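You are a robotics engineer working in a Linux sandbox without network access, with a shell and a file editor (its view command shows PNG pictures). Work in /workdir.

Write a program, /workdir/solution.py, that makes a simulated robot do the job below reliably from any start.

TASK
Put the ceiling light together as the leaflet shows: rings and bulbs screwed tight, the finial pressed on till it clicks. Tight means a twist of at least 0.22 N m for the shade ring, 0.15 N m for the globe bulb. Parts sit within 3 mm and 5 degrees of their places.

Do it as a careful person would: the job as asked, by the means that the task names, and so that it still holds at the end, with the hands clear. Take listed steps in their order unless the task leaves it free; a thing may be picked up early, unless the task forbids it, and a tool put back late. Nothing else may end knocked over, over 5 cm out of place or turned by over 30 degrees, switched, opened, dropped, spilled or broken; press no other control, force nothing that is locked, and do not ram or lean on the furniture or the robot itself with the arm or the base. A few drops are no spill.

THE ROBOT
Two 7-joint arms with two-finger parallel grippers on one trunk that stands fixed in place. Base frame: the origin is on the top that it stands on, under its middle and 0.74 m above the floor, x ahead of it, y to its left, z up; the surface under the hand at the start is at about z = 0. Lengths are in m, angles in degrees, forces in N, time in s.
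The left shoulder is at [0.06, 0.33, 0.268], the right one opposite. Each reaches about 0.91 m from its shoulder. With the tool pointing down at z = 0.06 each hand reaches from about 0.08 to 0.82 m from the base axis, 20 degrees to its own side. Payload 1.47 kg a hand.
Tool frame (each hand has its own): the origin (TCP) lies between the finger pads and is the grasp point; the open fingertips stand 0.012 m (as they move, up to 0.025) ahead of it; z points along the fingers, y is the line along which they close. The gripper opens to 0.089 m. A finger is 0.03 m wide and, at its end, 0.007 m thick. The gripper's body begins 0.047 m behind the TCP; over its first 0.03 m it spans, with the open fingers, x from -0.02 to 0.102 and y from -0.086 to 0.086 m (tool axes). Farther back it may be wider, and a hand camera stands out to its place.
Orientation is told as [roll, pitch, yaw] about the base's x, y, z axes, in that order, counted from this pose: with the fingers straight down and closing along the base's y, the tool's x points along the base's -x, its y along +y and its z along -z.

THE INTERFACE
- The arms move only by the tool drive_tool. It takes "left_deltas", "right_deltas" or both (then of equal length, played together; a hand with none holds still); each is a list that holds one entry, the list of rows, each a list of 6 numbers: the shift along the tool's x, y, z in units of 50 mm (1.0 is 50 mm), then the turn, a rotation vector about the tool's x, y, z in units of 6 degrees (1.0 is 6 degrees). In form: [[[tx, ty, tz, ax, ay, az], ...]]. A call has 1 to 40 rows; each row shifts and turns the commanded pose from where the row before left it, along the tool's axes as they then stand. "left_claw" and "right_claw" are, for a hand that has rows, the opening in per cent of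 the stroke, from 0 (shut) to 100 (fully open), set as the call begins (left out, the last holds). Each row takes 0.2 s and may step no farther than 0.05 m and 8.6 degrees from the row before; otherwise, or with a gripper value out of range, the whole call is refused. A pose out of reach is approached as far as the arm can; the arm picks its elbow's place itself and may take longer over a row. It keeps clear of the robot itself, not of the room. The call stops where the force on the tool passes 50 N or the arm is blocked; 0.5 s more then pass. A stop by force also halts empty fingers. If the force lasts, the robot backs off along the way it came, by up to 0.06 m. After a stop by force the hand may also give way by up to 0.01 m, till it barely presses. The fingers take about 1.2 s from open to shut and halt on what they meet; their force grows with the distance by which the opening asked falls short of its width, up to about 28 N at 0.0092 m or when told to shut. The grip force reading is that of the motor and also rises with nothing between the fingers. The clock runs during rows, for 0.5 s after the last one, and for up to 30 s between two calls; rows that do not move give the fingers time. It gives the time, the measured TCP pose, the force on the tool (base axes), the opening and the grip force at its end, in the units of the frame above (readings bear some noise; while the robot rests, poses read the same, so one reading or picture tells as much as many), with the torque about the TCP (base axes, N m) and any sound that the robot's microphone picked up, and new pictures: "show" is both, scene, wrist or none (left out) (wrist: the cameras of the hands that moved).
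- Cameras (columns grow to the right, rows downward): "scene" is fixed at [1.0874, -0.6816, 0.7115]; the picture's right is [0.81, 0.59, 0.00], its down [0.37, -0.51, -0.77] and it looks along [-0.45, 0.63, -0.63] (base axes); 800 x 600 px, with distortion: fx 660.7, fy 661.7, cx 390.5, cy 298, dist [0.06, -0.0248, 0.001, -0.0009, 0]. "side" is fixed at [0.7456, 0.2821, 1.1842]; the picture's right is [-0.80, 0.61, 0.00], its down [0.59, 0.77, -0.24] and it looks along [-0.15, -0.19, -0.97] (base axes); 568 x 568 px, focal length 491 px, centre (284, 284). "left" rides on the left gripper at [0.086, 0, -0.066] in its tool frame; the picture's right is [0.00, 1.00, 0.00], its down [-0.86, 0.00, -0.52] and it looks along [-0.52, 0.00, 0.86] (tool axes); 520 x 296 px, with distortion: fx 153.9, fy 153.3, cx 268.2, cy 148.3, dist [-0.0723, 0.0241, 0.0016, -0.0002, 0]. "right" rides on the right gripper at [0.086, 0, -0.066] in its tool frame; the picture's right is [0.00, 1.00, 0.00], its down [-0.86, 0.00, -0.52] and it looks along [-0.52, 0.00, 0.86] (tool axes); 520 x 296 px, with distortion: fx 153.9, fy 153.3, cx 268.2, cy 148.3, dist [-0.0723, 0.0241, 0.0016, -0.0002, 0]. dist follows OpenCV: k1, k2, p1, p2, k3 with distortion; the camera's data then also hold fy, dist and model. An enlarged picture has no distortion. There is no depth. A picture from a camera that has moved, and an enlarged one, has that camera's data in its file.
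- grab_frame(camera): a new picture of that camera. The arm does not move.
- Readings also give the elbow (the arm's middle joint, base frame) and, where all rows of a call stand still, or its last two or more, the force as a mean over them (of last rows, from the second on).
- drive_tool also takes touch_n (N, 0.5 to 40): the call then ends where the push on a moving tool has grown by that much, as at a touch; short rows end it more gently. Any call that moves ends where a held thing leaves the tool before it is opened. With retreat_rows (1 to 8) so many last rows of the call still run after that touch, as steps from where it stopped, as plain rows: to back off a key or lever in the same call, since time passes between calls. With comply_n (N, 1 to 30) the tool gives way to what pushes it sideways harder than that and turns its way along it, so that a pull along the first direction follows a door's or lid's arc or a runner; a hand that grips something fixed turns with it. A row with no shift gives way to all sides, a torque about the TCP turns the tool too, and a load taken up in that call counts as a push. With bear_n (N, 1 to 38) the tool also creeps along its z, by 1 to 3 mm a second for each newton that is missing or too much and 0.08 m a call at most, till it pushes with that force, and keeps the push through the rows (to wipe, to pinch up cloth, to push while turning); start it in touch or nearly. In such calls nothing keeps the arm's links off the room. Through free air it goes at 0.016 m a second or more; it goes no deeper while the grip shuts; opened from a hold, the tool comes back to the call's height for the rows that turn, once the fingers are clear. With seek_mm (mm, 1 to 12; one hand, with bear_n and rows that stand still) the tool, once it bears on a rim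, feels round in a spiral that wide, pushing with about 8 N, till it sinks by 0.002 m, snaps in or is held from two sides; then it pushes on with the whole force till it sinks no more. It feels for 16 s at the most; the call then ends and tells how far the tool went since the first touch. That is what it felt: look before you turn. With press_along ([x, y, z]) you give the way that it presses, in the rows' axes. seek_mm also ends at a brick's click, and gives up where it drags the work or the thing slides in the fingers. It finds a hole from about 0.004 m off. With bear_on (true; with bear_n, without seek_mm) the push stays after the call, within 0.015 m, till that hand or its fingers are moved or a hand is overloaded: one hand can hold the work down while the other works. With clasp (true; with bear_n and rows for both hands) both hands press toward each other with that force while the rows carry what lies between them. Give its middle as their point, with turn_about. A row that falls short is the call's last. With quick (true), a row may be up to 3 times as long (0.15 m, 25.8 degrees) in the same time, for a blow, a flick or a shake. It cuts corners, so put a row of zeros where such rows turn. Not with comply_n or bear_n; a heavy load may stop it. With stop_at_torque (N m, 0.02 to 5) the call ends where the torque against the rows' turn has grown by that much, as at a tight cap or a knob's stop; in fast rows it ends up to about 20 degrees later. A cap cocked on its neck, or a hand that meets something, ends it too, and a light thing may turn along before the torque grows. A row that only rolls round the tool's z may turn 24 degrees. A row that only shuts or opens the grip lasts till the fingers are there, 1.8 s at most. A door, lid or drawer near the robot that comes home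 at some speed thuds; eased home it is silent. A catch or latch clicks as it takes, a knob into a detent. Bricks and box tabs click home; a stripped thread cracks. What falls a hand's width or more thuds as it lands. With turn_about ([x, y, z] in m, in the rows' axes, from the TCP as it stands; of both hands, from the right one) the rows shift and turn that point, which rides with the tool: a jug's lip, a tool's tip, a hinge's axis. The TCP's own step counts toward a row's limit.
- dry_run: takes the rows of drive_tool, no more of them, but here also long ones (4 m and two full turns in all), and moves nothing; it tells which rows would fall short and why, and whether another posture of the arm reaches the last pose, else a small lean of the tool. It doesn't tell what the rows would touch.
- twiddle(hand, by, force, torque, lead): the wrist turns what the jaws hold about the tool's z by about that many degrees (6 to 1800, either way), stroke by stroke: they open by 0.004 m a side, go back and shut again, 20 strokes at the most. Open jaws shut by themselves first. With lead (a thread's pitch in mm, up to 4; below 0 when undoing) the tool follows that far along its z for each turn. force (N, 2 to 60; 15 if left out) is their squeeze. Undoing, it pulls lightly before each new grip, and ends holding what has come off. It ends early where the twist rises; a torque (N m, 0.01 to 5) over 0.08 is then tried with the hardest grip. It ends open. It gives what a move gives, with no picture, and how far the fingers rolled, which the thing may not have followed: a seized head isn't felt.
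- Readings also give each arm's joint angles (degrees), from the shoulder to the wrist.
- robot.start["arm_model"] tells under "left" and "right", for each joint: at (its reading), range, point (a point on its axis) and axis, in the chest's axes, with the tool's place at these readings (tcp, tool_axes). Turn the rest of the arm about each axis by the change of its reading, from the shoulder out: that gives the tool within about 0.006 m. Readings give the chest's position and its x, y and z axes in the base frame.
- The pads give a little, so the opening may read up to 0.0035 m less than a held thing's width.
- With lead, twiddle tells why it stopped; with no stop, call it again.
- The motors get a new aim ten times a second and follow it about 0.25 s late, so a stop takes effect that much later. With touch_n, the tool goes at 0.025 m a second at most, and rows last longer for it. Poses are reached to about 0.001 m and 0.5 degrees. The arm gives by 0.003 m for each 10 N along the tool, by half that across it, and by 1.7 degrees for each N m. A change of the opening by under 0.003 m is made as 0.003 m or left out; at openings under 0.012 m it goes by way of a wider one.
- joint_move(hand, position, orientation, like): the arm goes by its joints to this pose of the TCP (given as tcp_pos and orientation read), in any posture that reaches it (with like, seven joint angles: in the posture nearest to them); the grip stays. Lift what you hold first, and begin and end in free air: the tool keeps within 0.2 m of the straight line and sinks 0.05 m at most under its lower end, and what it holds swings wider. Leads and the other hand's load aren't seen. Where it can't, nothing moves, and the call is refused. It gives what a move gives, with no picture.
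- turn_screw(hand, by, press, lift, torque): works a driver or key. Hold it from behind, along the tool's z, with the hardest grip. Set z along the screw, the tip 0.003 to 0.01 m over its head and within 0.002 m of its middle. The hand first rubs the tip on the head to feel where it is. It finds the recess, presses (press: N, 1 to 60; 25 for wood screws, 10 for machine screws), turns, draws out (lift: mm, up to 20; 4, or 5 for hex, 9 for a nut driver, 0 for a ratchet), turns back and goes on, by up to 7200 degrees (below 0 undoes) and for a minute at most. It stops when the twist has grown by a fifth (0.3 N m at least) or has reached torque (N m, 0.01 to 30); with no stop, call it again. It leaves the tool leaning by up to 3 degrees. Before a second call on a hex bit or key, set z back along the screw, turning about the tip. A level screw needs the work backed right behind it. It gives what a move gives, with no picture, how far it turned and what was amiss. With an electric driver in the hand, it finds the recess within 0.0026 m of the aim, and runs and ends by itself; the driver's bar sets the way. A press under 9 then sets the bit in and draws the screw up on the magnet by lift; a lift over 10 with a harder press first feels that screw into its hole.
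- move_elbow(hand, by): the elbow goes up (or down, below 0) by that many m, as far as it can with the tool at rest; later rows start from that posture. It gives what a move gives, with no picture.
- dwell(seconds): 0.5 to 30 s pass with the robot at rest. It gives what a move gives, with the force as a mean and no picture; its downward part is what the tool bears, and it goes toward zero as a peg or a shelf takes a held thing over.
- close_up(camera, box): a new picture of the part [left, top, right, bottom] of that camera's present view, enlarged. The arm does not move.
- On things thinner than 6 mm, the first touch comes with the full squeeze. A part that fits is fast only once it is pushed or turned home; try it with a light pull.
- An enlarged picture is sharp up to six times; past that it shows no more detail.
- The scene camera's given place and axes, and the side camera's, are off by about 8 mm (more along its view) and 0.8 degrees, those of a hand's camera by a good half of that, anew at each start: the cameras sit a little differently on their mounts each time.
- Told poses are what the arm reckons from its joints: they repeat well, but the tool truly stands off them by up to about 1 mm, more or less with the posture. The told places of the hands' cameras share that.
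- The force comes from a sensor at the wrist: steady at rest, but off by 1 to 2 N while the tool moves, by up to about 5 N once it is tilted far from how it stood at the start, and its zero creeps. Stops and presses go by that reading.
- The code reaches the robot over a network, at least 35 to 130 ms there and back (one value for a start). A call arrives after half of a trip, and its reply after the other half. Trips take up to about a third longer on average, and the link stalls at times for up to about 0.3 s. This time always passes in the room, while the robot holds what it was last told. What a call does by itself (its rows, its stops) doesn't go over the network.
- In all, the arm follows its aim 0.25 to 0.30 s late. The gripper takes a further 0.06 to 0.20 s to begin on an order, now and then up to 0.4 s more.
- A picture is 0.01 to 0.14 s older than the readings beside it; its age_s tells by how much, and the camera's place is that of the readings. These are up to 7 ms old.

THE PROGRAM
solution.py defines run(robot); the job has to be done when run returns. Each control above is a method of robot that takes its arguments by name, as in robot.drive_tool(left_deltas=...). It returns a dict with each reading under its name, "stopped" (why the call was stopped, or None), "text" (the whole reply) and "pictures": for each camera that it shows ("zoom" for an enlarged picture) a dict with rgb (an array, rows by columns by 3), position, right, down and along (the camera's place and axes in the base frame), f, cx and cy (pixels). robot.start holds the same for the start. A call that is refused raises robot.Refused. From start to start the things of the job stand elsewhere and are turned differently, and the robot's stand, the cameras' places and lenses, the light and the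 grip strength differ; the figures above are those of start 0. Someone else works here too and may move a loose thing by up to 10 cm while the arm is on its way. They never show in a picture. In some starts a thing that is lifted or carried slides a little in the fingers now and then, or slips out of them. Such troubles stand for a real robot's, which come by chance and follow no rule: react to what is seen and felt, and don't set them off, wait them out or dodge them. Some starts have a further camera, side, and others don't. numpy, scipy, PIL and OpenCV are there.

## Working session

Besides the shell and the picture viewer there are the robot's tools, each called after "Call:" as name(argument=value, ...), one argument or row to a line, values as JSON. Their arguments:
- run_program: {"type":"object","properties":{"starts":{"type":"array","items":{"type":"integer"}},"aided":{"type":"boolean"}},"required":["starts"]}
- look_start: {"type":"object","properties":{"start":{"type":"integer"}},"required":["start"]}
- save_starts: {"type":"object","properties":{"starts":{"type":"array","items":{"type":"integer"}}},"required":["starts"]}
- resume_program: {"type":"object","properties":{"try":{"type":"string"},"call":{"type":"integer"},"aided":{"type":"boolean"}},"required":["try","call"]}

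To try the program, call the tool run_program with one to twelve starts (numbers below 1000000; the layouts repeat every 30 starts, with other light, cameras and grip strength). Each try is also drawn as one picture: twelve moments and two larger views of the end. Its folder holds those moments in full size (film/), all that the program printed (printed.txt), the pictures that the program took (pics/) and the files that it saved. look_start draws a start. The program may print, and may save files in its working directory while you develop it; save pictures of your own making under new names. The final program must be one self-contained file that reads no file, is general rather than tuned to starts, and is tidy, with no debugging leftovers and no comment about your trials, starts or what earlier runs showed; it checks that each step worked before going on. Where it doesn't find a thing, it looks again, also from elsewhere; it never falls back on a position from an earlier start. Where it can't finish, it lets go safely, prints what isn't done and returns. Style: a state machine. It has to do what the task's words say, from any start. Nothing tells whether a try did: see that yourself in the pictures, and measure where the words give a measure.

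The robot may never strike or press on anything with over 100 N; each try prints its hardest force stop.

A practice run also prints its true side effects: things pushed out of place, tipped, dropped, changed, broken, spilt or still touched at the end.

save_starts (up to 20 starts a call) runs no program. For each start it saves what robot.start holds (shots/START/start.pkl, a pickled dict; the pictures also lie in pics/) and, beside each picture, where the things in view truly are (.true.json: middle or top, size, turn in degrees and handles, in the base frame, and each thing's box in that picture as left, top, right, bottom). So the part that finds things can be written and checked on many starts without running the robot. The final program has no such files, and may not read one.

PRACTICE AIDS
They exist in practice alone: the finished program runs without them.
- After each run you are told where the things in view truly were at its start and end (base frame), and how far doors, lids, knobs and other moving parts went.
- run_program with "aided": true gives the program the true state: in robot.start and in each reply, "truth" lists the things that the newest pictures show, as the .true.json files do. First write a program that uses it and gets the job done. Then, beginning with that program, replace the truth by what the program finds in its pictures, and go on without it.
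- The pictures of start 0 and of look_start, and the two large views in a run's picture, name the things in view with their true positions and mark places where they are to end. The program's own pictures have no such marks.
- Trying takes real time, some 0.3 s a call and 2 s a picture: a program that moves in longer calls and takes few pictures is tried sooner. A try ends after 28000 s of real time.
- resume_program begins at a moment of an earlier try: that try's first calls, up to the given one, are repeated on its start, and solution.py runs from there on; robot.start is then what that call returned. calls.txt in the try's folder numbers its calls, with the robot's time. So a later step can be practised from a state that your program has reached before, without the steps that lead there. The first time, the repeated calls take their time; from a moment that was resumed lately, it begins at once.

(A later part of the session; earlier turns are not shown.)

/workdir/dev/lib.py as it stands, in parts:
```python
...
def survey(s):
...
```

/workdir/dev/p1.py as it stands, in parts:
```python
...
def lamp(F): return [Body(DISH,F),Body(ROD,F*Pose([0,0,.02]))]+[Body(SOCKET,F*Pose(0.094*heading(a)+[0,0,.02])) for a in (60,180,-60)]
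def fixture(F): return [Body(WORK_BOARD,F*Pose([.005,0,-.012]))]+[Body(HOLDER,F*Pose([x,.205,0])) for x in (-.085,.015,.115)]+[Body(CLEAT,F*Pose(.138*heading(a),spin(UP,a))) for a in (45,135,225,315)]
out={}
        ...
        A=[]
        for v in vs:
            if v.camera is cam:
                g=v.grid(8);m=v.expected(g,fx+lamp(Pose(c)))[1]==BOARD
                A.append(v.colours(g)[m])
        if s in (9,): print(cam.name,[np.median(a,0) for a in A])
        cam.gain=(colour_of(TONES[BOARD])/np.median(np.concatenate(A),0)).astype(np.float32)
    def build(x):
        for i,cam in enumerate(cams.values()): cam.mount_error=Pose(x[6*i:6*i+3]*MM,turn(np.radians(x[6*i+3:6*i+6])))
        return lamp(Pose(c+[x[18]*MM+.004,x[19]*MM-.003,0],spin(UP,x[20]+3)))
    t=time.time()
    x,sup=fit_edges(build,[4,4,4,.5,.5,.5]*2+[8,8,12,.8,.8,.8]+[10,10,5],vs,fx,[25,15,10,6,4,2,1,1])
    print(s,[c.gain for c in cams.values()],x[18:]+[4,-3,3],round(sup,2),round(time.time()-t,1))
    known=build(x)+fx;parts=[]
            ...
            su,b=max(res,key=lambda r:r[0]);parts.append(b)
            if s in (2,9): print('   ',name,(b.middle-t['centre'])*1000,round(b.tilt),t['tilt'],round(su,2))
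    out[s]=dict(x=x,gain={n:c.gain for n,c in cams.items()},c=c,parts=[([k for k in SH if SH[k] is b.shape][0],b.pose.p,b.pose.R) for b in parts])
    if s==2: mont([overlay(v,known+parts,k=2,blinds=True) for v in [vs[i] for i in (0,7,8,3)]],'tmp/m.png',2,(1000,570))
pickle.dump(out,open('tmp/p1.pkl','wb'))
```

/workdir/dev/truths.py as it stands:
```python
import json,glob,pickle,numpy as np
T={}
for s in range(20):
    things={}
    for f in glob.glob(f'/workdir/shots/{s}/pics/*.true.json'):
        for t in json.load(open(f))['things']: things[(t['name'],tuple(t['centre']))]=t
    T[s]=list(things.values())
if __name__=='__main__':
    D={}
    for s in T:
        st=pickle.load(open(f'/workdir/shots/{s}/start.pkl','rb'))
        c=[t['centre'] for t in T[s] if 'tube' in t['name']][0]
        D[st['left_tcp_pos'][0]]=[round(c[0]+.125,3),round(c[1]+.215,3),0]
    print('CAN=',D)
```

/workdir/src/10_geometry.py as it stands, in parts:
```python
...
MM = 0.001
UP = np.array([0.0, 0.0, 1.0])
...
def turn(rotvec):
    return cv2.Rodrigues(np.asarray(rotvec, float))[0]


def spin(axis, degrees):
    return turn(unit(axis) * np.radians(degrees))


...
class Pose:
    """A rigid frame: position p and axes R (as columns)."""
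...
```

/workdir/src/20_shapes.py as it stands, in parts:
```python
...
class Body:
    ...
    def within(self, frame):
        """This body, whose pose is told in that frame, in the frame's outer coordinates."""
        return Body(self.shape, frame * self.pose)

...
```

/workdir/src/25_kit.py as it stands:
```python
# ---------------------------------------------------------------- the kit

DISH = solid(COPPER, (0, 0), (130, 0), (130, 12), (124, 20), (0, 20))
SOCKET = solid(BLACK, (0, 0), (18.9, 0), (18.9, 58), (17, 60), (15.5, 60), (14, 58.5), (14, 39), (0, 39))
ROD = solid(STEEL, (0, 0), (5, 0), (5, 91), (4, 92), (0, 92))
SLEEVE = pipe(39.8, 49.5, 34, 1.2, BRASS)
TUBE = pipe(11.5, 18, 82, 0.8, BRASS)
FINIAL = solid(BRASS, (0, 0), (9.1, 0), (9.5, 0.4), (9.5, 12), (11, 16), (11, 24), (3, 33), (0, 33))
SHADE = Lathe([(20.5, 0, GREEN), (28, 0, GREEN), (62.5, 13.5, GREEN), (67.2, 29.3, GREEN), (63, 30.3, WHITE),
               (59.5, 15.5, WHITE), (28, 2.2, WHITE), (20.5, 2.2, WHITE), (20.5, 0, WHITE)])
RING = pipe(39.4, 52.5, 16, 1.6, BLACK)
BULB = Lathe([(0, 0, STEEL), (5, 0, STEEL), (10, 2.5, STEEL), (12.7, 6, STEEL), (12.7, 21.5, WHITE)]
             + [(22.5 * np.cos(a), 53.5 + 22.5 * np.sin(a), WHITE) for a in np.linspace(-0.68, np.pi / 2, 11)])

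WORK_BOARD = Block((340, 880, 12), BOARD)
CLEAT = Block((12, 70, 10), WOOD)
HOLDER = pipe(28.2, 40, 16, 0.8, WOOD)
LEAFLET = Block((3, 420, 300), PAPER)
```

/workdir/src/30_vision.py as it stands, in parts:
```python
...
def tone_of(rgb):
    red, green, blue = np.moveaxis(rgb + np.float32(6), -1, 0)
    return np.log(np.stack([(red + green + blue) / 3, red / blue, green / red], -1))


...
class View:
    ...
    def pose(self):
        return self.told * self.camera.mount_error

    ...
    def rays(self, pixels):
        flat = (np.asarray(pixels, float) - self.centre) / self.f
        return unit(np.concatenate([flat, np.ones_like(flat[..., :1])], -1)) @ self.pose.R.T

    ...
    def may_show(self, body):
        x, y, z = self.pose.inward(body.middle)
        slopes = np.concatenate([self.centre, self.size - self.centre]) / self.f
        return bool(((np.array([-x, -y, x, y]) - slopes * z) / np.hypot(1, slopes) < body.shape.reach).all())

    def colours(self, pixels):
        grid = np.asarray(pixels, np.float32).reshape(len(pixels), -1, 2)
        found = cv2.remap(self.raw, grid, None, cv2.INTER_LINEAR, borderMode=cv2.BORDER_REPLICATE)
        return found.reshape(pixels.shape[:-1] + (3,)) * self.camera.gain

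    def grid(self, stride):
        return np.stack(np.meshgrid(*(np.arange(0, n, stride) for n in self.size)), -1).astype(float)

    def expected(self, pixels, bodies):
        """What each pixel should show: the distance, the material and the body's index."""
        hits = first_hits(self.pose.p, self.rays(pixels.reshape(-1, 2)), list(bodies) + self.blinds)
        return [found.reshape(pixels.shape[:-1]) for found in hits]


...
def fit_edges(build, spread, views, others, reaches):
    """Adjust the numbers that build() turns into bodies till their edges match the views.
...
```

View /workdir/tmp/m.png

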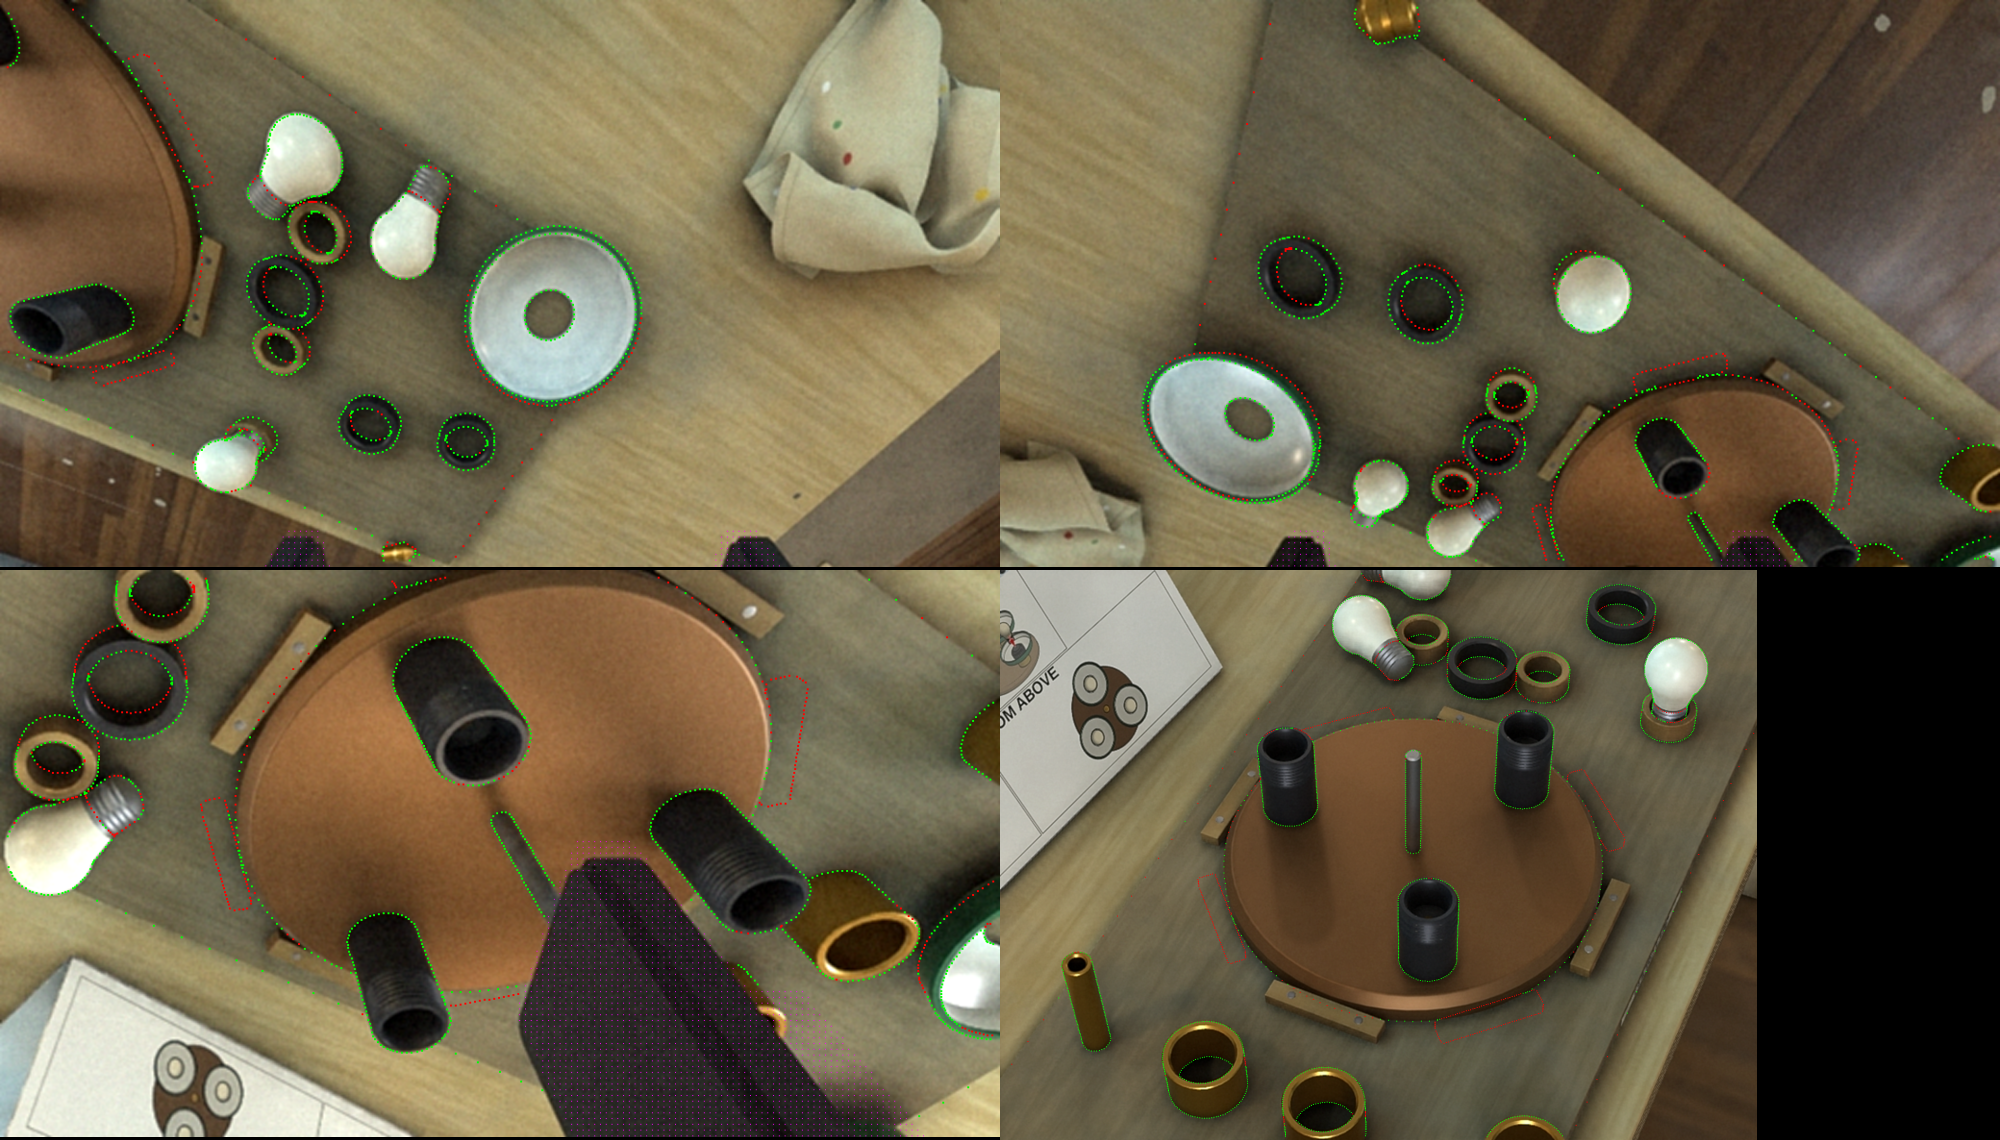

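```bash
cd /workdir && sed -i 's/CLEAT = Block((12, 70, 10), WOOD)/CLEAT = Block((12, 80, 12), WOOD)/' src/25_kit.py && sed -i 's/for a in (45,135,225,315)/for a in (0,90,180,270)/; s/if s in (9,): print(cam.name.*/pass/; s/if s in (2,9): print/if s in (9,): print/; s/if s==2: mont/if s==9: mont/; s/(0,7,8,3)/(6,9,11,3)/; s/print(s,\[c.gain for c in cams.values()\],/print(s,x[:18],/' dev/p1.py && cat >> dev/p1.py <<'EOF'
for m,name in enumerate('TABLE BOARD BLACK BRASS WHITE STEEL GREEN COPPER WOOD PAPER ROBOT'.split()):
    if TS[m]:
        a=np.concatenate(TS[m]);print(name,len(a),*np.percentile(a,[3,16,50,84,97],axis=0).T)
pickle.dump(TS,open('tmp/tones.pkl','wb'))
EOF
python3 - <<'EOF'
s=open('/workdir/dev/p1.py').read()
s=s.replace("out={}\n","out={};TS=[[] for _ in range(11)]\n")
s=s.replace("    out[s]=","""    for v in vs:
        g=v.grid(2);d,m,o=v.expected(g,[b for b in known+parts if v.may_show(b)]);tn=tone_of(cv2.blur(v.colours(v.grid(1)),(3,3))[::2,::2])
        r=v.rays(g);P=v.pose.p-r*v.pose.p[2]/r[...,2:]
        for k in range(11):
            mk=cv2.erode((m==k).astype(np.uint8),np.ones((3,3)))>0
            if k==TABLE: mk&=(P[...,0]>.35)&(P[...,0]<.7)&(abs(P[...,1])<.6)
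            a=tn[mk]
            if len(a): TS[k].append(a[::max(1,len(a)//300)])
    out[s]=""")
open('/workdir/dev/p1.py','w').write(s)
EOF
python3 dev/p1.py
```

```text
1 [ 5.79  3.04  1.03  0.56 -0.16 -0.12  0.1   0.28 -2.51 -0.25 -0.29 -0.35 -3.75 -1.61  7.14 -0.16  0.28 -0.61] [0.07 0.65 0.05] 0.9 1.3
2 [-5.86  6.8   3.36 -0.19  0.08 -0.05 -3.99  2.12  1.29 -0.89 -0.1  -0.04  0.68  0.32 14.22 -0.29  0.16  0.26] [-0.22  0.31  0.02] 0.89 1.4
5 [-0.24  2.03  6.43 -0.19 -0.52  0.26  3.62  4.42 -0.54 -0.27 -0.43  0.3  -1.51 -5.02  2.62 -0.61  0.28 -0.17] [ 0.56 -0.35 -0.02] 0.87 1.4
8 [ -1.08   2.9   -3.56  -0.16  -0.32  -0.25  -3.13  -2.84  -7.14  -0.14   0.35  -0.07   0.03   3.03 -10.62   0.33   0.46   1.  ] [-0.06 -0.46  0.03] 0.87 1.4
9 [-0.95  6.38  1.59  0.46 -0.39 -0.31 -2.59 -3.01 -7.31 -0.35  0.44 -0.46  1.33 -3.    3.5   0.12  0.49  0.88] [-1.18 -1.62  0.15] 0.8 1.2
    enamel shade [-0.26 -2.14  1.07] 1 0 0.57
    enamel shade [-0.41 -2.68  1.44] 12 13 0.53
    enamel shade [-1.99 -1.57  0.44] 0 0 0.71
    globe bulb [-2.   -0.76  0.37] 79 79 0.77
    globe bulb [-1.43 -2.58  0.33] 73 79 0.55
    globe bulb [-1.72 -0.48  0.25] 79 78 0.77
    socket sleeve [-0.5  -1.24  0.63] 1 0 0.73
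    socket sleeve [-0.91 -2.78 -1.68] 3 0 0.66
    socket sleeve [-1.03 -2.77 -0.23] 1 0 0.74
    shade ring [-1.67 -1.42  0.08] 2 0 0.59
    shade ring [-1.79 -1.54  0.87] 15 13 0.61
    shade ring [-1.28 -1.29  0.49] 2 0 0.65
    stem tube [-1.27 -2.83 -0.75] 2 0 0.86
    finial [-1.7   0.57  0.47] 99 93 0.53
10 [  3.23   3.25  -1.27   0.37   0.23   0.2    4.87   8.79 -15.14   0.64   0.02  -0.     2.19   3.01   1.57   0.3   -0.12  -0.28] [ 0.24  0.58 -0.05] 0.85 1.3
11 [ 3.74  6.05  6.22 -0.25  0.28 -0.36 -0.98  1.38  5.8  -0.09  0.18  0.41  1.26 -3.97 -1.8   0.04 -0.75 -0.26] [0.52 0.16 0.02] 0.89 1.5
14 [-0.59  1.63 -1.84  0.25 -0.07 -0.01  3.19 -1.58 11.74  0.58  0.25 -0.46  0.46  0.98  4.62  0.46  0.37  0.49] [-0.19  0.79  0.03] 0.89 1.5
TABLE 41472 [4.46 4.69 4.85 4.99 5.09] [0.31 0.36 0.42 0.47 0.51] [-0.13 -0.11 -0.09 -0.07 -0.05]
BOARD 39149 [3.95 4.32 4.5  4.61 4.7 ] [0.24 0.28 0.33 0.37 0.41] [-0.12 -0.09 -0.07 -0.05 -0.02]
BLACK 37118 [2.43 2.98 3.46 3.86 4.15] [-0.18 -0.08  0.03  0.21  0.4 ] [-0.2  -0.11 -0.02  0.04  0.09]
BRASS 33955 [3.05 3.38 3.81 4.38 4.94] [0.74 1.08 1.42 1.62 1.8 ] [-0.55 -0.42 -0.34 -0.27 -0.17]
WHITE 37791 [4.77 5.01 5.24 5.38 5.49] [-0.16 -0.09  0.    0.12  0.25] [-0.06 -0.01  0.05  0.1   0.14]
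STEEL 15741 [3.76 3.98 4.31 4.83 5.07] [-0.05  0.01  0.1   0.23  0.39] [-0.18 -0.09 -0.03  0.01  0.03]
GREEN 11060 [3.34 3.47 3.74 4.25 4.39] [-0.43 -0.33 -0.15  0.03  0.19] [0.27 0.45 0.59 0.71 0.78]
COPPER 34959 [3.82 4.1  4.28 4.5  4.68] [0.65 0.74 0.8  0.88 0.95] [-0.4  -0.37 -0.34 -0.31 -0.28]
WOOD 31881 [3.57 4.11 4.49 4.64 4.75] [0.29 0.5  0.59 0.69 0.89] [-0.33 -0.23 -0.17 -0.14 -0.08]
ROBOT 16714 [3.11 3.4  3.73 4.73 5.29] [-0.09 -0.01  0.09  0.3   0.6 ] [-0.25 -0.08 -0.02  0.03  0.08]
```

View /workdir/tmp/m.png

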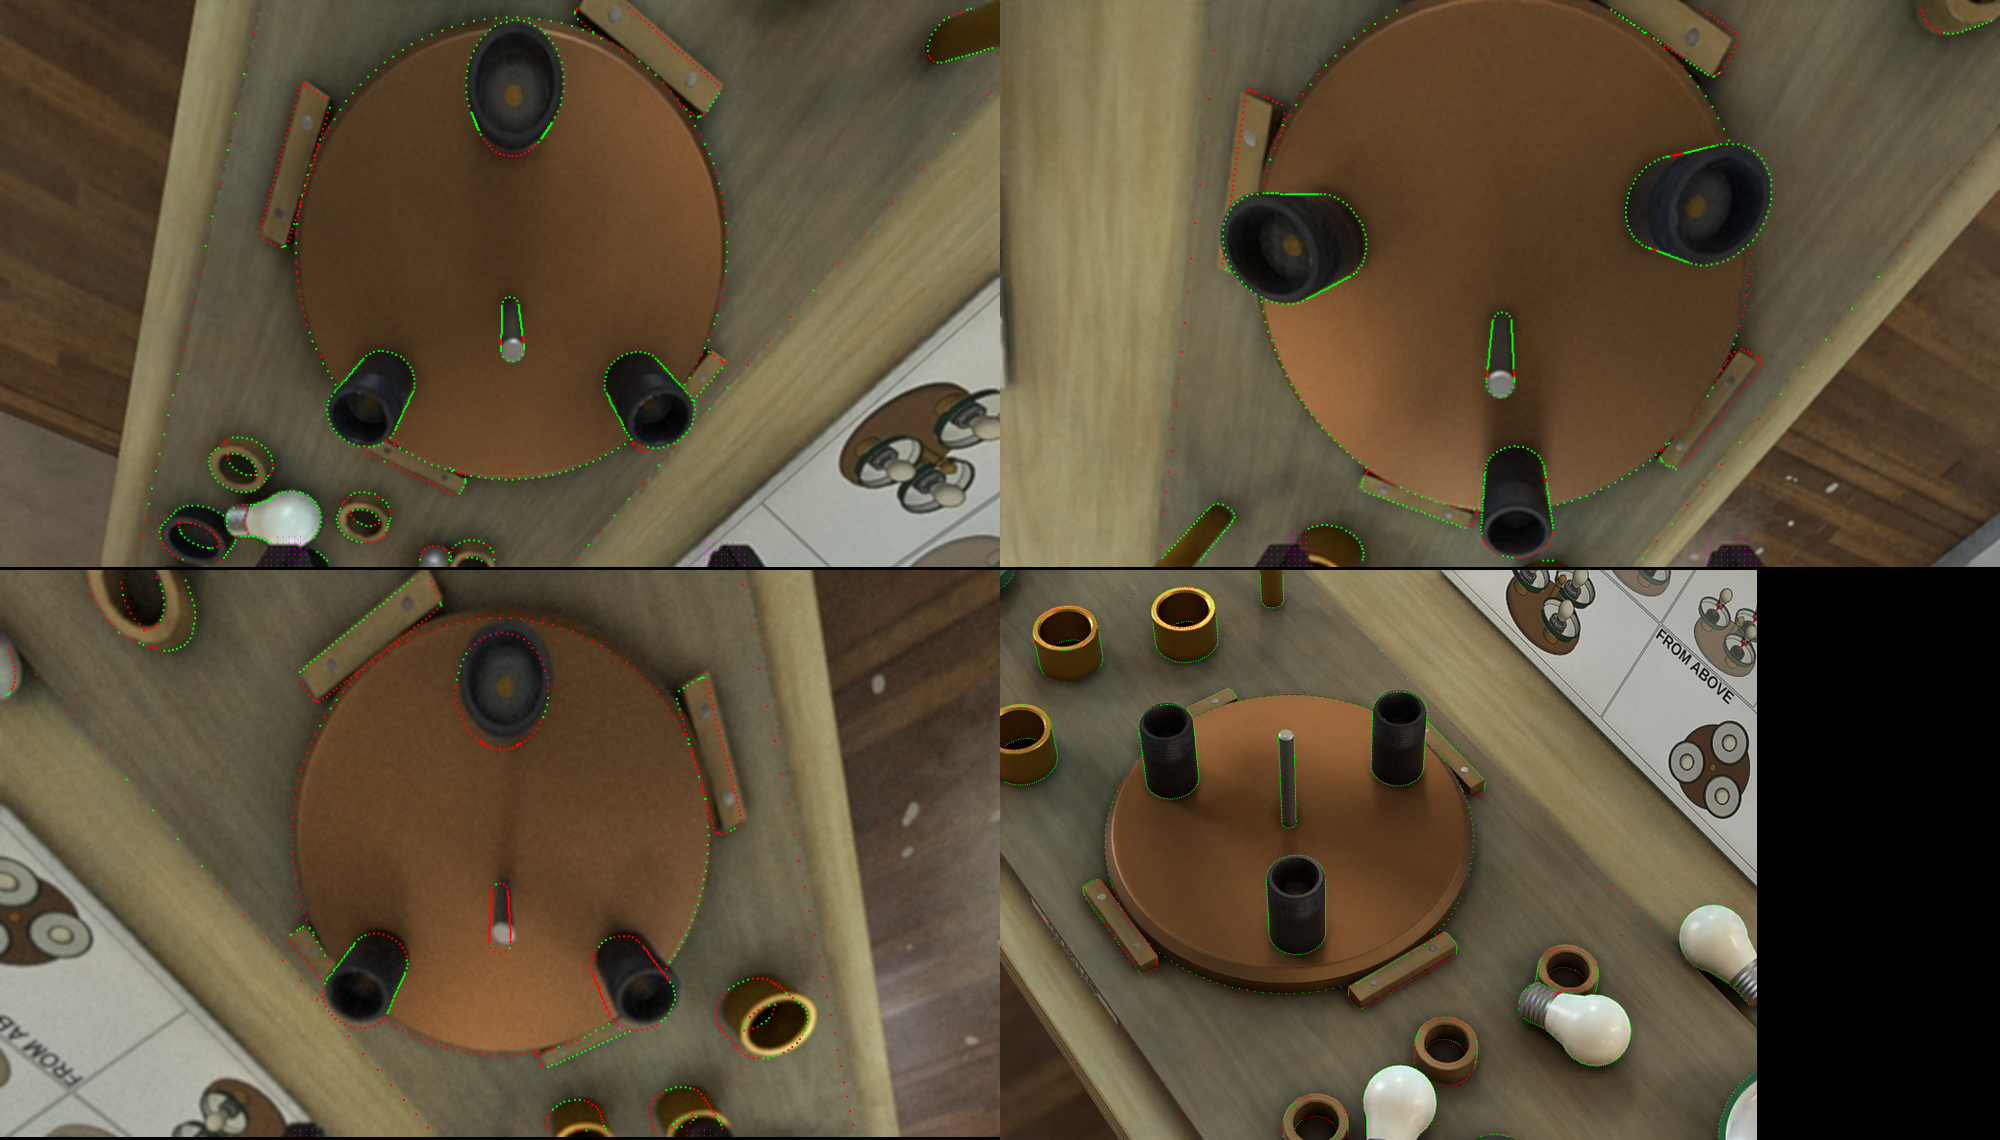

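```bash
cd /workdir && cat > dev/p2.py <<'EOF'
exec(open('/workdir/dev/p1.py').read().split('out={}')[0])
P=pickle.load(open('tmp/p1.pkl','rb'))
for s in (9,10,5):
  cams,vs=survey(s);c=P[s]['c'];fx=fixture(Pose(c))
  for n in cams: cams[n].gain=P[s]['gain'][n]
  def build(x):
        for i,cam in enumerate(cams.values()): cam.mount_error=Pose(x[6*i:6*i+3]*MM,turn(np.radians(x[6*i+3:6*i+6])))
        return lamp(Pose(c+[x[18]*MM+.004,x[19]*MM-.003,0],spin(UP,x[20]+3)))
  for re in ([25,15,10,6,4,2,1,1],[25,20,15,10,10,10,6,6,6,4,4,2,2,1,1]):
    x,sup=fit_edges(build,[4,4,7,.5,.5,.5]*2+[6,6,12,.6,.6,.6]+[10,10,5],vs,fx,re)
    L=build(x)
    print(s,x[:12],x[18:]+[4,-3,3],round(sup,2))
    for v in vs:
        y,su=fit_edges(lambda y:[b.within(Pose(y*MM)) for b in L],[5,5,.01],[v],fx,[6,4,2,1,1])
        if su: print('     ',v.camera.name[0],y[:2],round(su,2),end='')
    print()
EOF
python3 dev/p2.py; cut -c1-120 runs/014_start9/printed.txt | sed -n 13,16p; cat runs/014_start9/pics/030_zoom.json
```

```text
9 [-0.97  6.37  1.6   0.46 -0.39 -0.31 -2.62 -2.95 -7.4  -0.34  0.44 -0.46] [-1.18 -1.61  0.15] 0.8
      l [ 2.48 -3.93] 0.7      r [0.33 4.98] 0.85      s [0.07 0.08] 0.98      s [-0.05 -0.1 ] 0.96      s [0.01 0.14] 0.91      s [0.06 0.19] 0.96      l [-0.14  0.05] 0.85      l [ 0.17 -0.21] 0.81      l [-0.04 -0.41] 0.88      l [-0.25 -0.08] 0.86      r [3.61 2.45] 0.87      r [ 0.65 -0.77] 0.82      r [ 0.18 -0.05] 0.86      r [0.18 0.37] 0.89
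9 [-0.95  6.37  1.59  0.46 -0.39 -0.32 -2.62 -2.89 -7.45 -0.33  0.45 -0.47] [-1.18 -1.61  0.16] 0.79
      l [ 2.54 -3.96] 0.7      r [0.28 5.03] 0.85      s [0.07 0.08] 0.98      s [-0.05 -0.1 ] 0.96      s [0.01 0.14] 0.91      s [0.07 0.2 ] 0.96      l [-0.14  0.06] 0.86      l [ 0.18 -0.2 ] 0.81      l [-0.04 -0.41] 0.88      l [-0.26 -0.08] 0.85      r [3.61 2.48] 0.87      r [ 0.63 -0.75] 0.82      r [ 0.17 -0.04] 0.86      r [0.18 0.35] 0.89
10 [  3.23   3.24  -1.27   0.37   0.23   0.2    4.83   8.86 -15.23   0.64   0.03  -0.  ] [ 0.24  0.59 -0.05] 0.85
      l [-0.15  0.04] 0.82      r [ 0.08 -0.27] 0.93      s [-0.06 -0.02] 0.92      s [ 0.   -0.08] 0.92      s [0.   0.05] 0.91      s [0.1  0.15] 0.93      l [0.04 0.27] 0.89      l [0.16 0.07] 0.83      l [-0.12 -0.06] 0.9      l [0.15 0.31] 0.85      r [-1.07 -2.11] 0.89      r [-0.09 -0.35] 0.92      r [-0.21  0.11] 0.87      r [ 0.   -0.54] 0.85
10 [  3.23   3.24  -1.27   0.37   0.23   0.2    4.84   8.84 -15.22   0.64   0.03  -0.  ] [ 0.24  0.59 -0.05] 0.85
      l [-0.14  0.04] 0.82      r [ 0.08 -0.29] 0.93      s [-0.06 -0.02] 0.92      s [ 0.   -0.08] 0.92      s [0.01 0.05] 0.91      s [0.1  0.15] 0.93      l [0.05 0.27] 0.89      l [0.16 0.06] 0.83      l [-0.12 -0.06] 0.9      l [0.15 0.31] 0.85      r [-1.07 -2.12] 0.89      r [-0.1  -0.35] 0.92      r [-0.21  0.11] 0.86      r [-0.   -0.54] 0.85
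5 [-0.25  2.02  6.45 -0.19 -0.52  0.26  3.64  4.43 -0.52 -0.27 -0.43  0.3 ] [ 0.56 -0.35 -0.02] 0.87
      l [ 1.57 -2.97] 0.82      r [0.92 2.31] 0.95      s [-0.11  0.22] 0.95      s [-0.02  0.04] 0.96      s [ 0.02 -0.03] 0.95      s [ 0.09 -0.16] 0.93      l [ 0.32 -0.34] 0.85      l [ 0.2  -0.61] 0.79      l [-0.18 -0.41] 0.91      l [ 0.07 -0.23] 0.86      r [-0.07  0.44] 0.84      r [-0.05 -0.03] 0.9      r [-0.13  0.42] 0.83      r [-0.2   0.23] 0.92
5 [-0.25  2.03  6.45 -0.19 -0.52  0.26  3.65  4.42 -0.51 -0.27 -0.44  0.3 ] [ 0.56 -0.34 -0.02] 0.87
      l [ 1.56 -2.96] 0.82      r [0.9  2.29] 0.95      s [-0.1   0.22] 0.95      s [-0.02  0.04] 0.96      s [ 0.02 -0.03] 0.95      s [ 0.09 -0.16] 0.92      l [ 0.31 -0.34] 0.85      l [ 0.2  -0.62] 0.79      l [-0.18 -0.42] 0.91      l [ 0.07 -0.24] 0.86      r [-0.07  0.44] 0.83      r [-0.04 -0.03] 0.9      r [-0.13  0.41] 0.84      r [-0.2   0.22] 0.92
jm [ 31.  17.   0.  92.   0.  71. -29.] err [0.  0.7 0.2] t 26.4 [0.54, -0.0393, 0.2502] [-0.1, -0.1, -120.0] F [-0.3, 0
still {} t 27.2 [0.5399, -0.0397, 0.2503] [-0.1, 0.0, -119.9] F [-0.3, -0.4, 0.0] T [0.07, -0.04, -0.02] w 0.089 0.1 q [
jm [ 6. 17.  0. 83.  0. 80. 36.] err [ 0.3 -0.4 -0.2] t 29.4 [0.6203, -0.2704, 0.2998] [0.2, 0.0, 149.9] F [-0.2, 0.0, 0
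still {} t 30.2 [0.62, -0.2701, 0.2999] [0.2, 0.0, 150.1] F [-0.3, 0.3, 0.3] T [-0.04, -0.04, 0.0] w 0.089 0.0 q [6, 17,
{"position": [0.5834, 0.0349, 0.316], "right": [0.8671, -0.4982, -0.0011], "down": [-0.4254, -0.7418, 0.5185], "along": [-0.2591, -0.4491, -0.8551], "f": 235.8, "cx": 260.0, "cy": 241.0, "age_s": 0.036}
```

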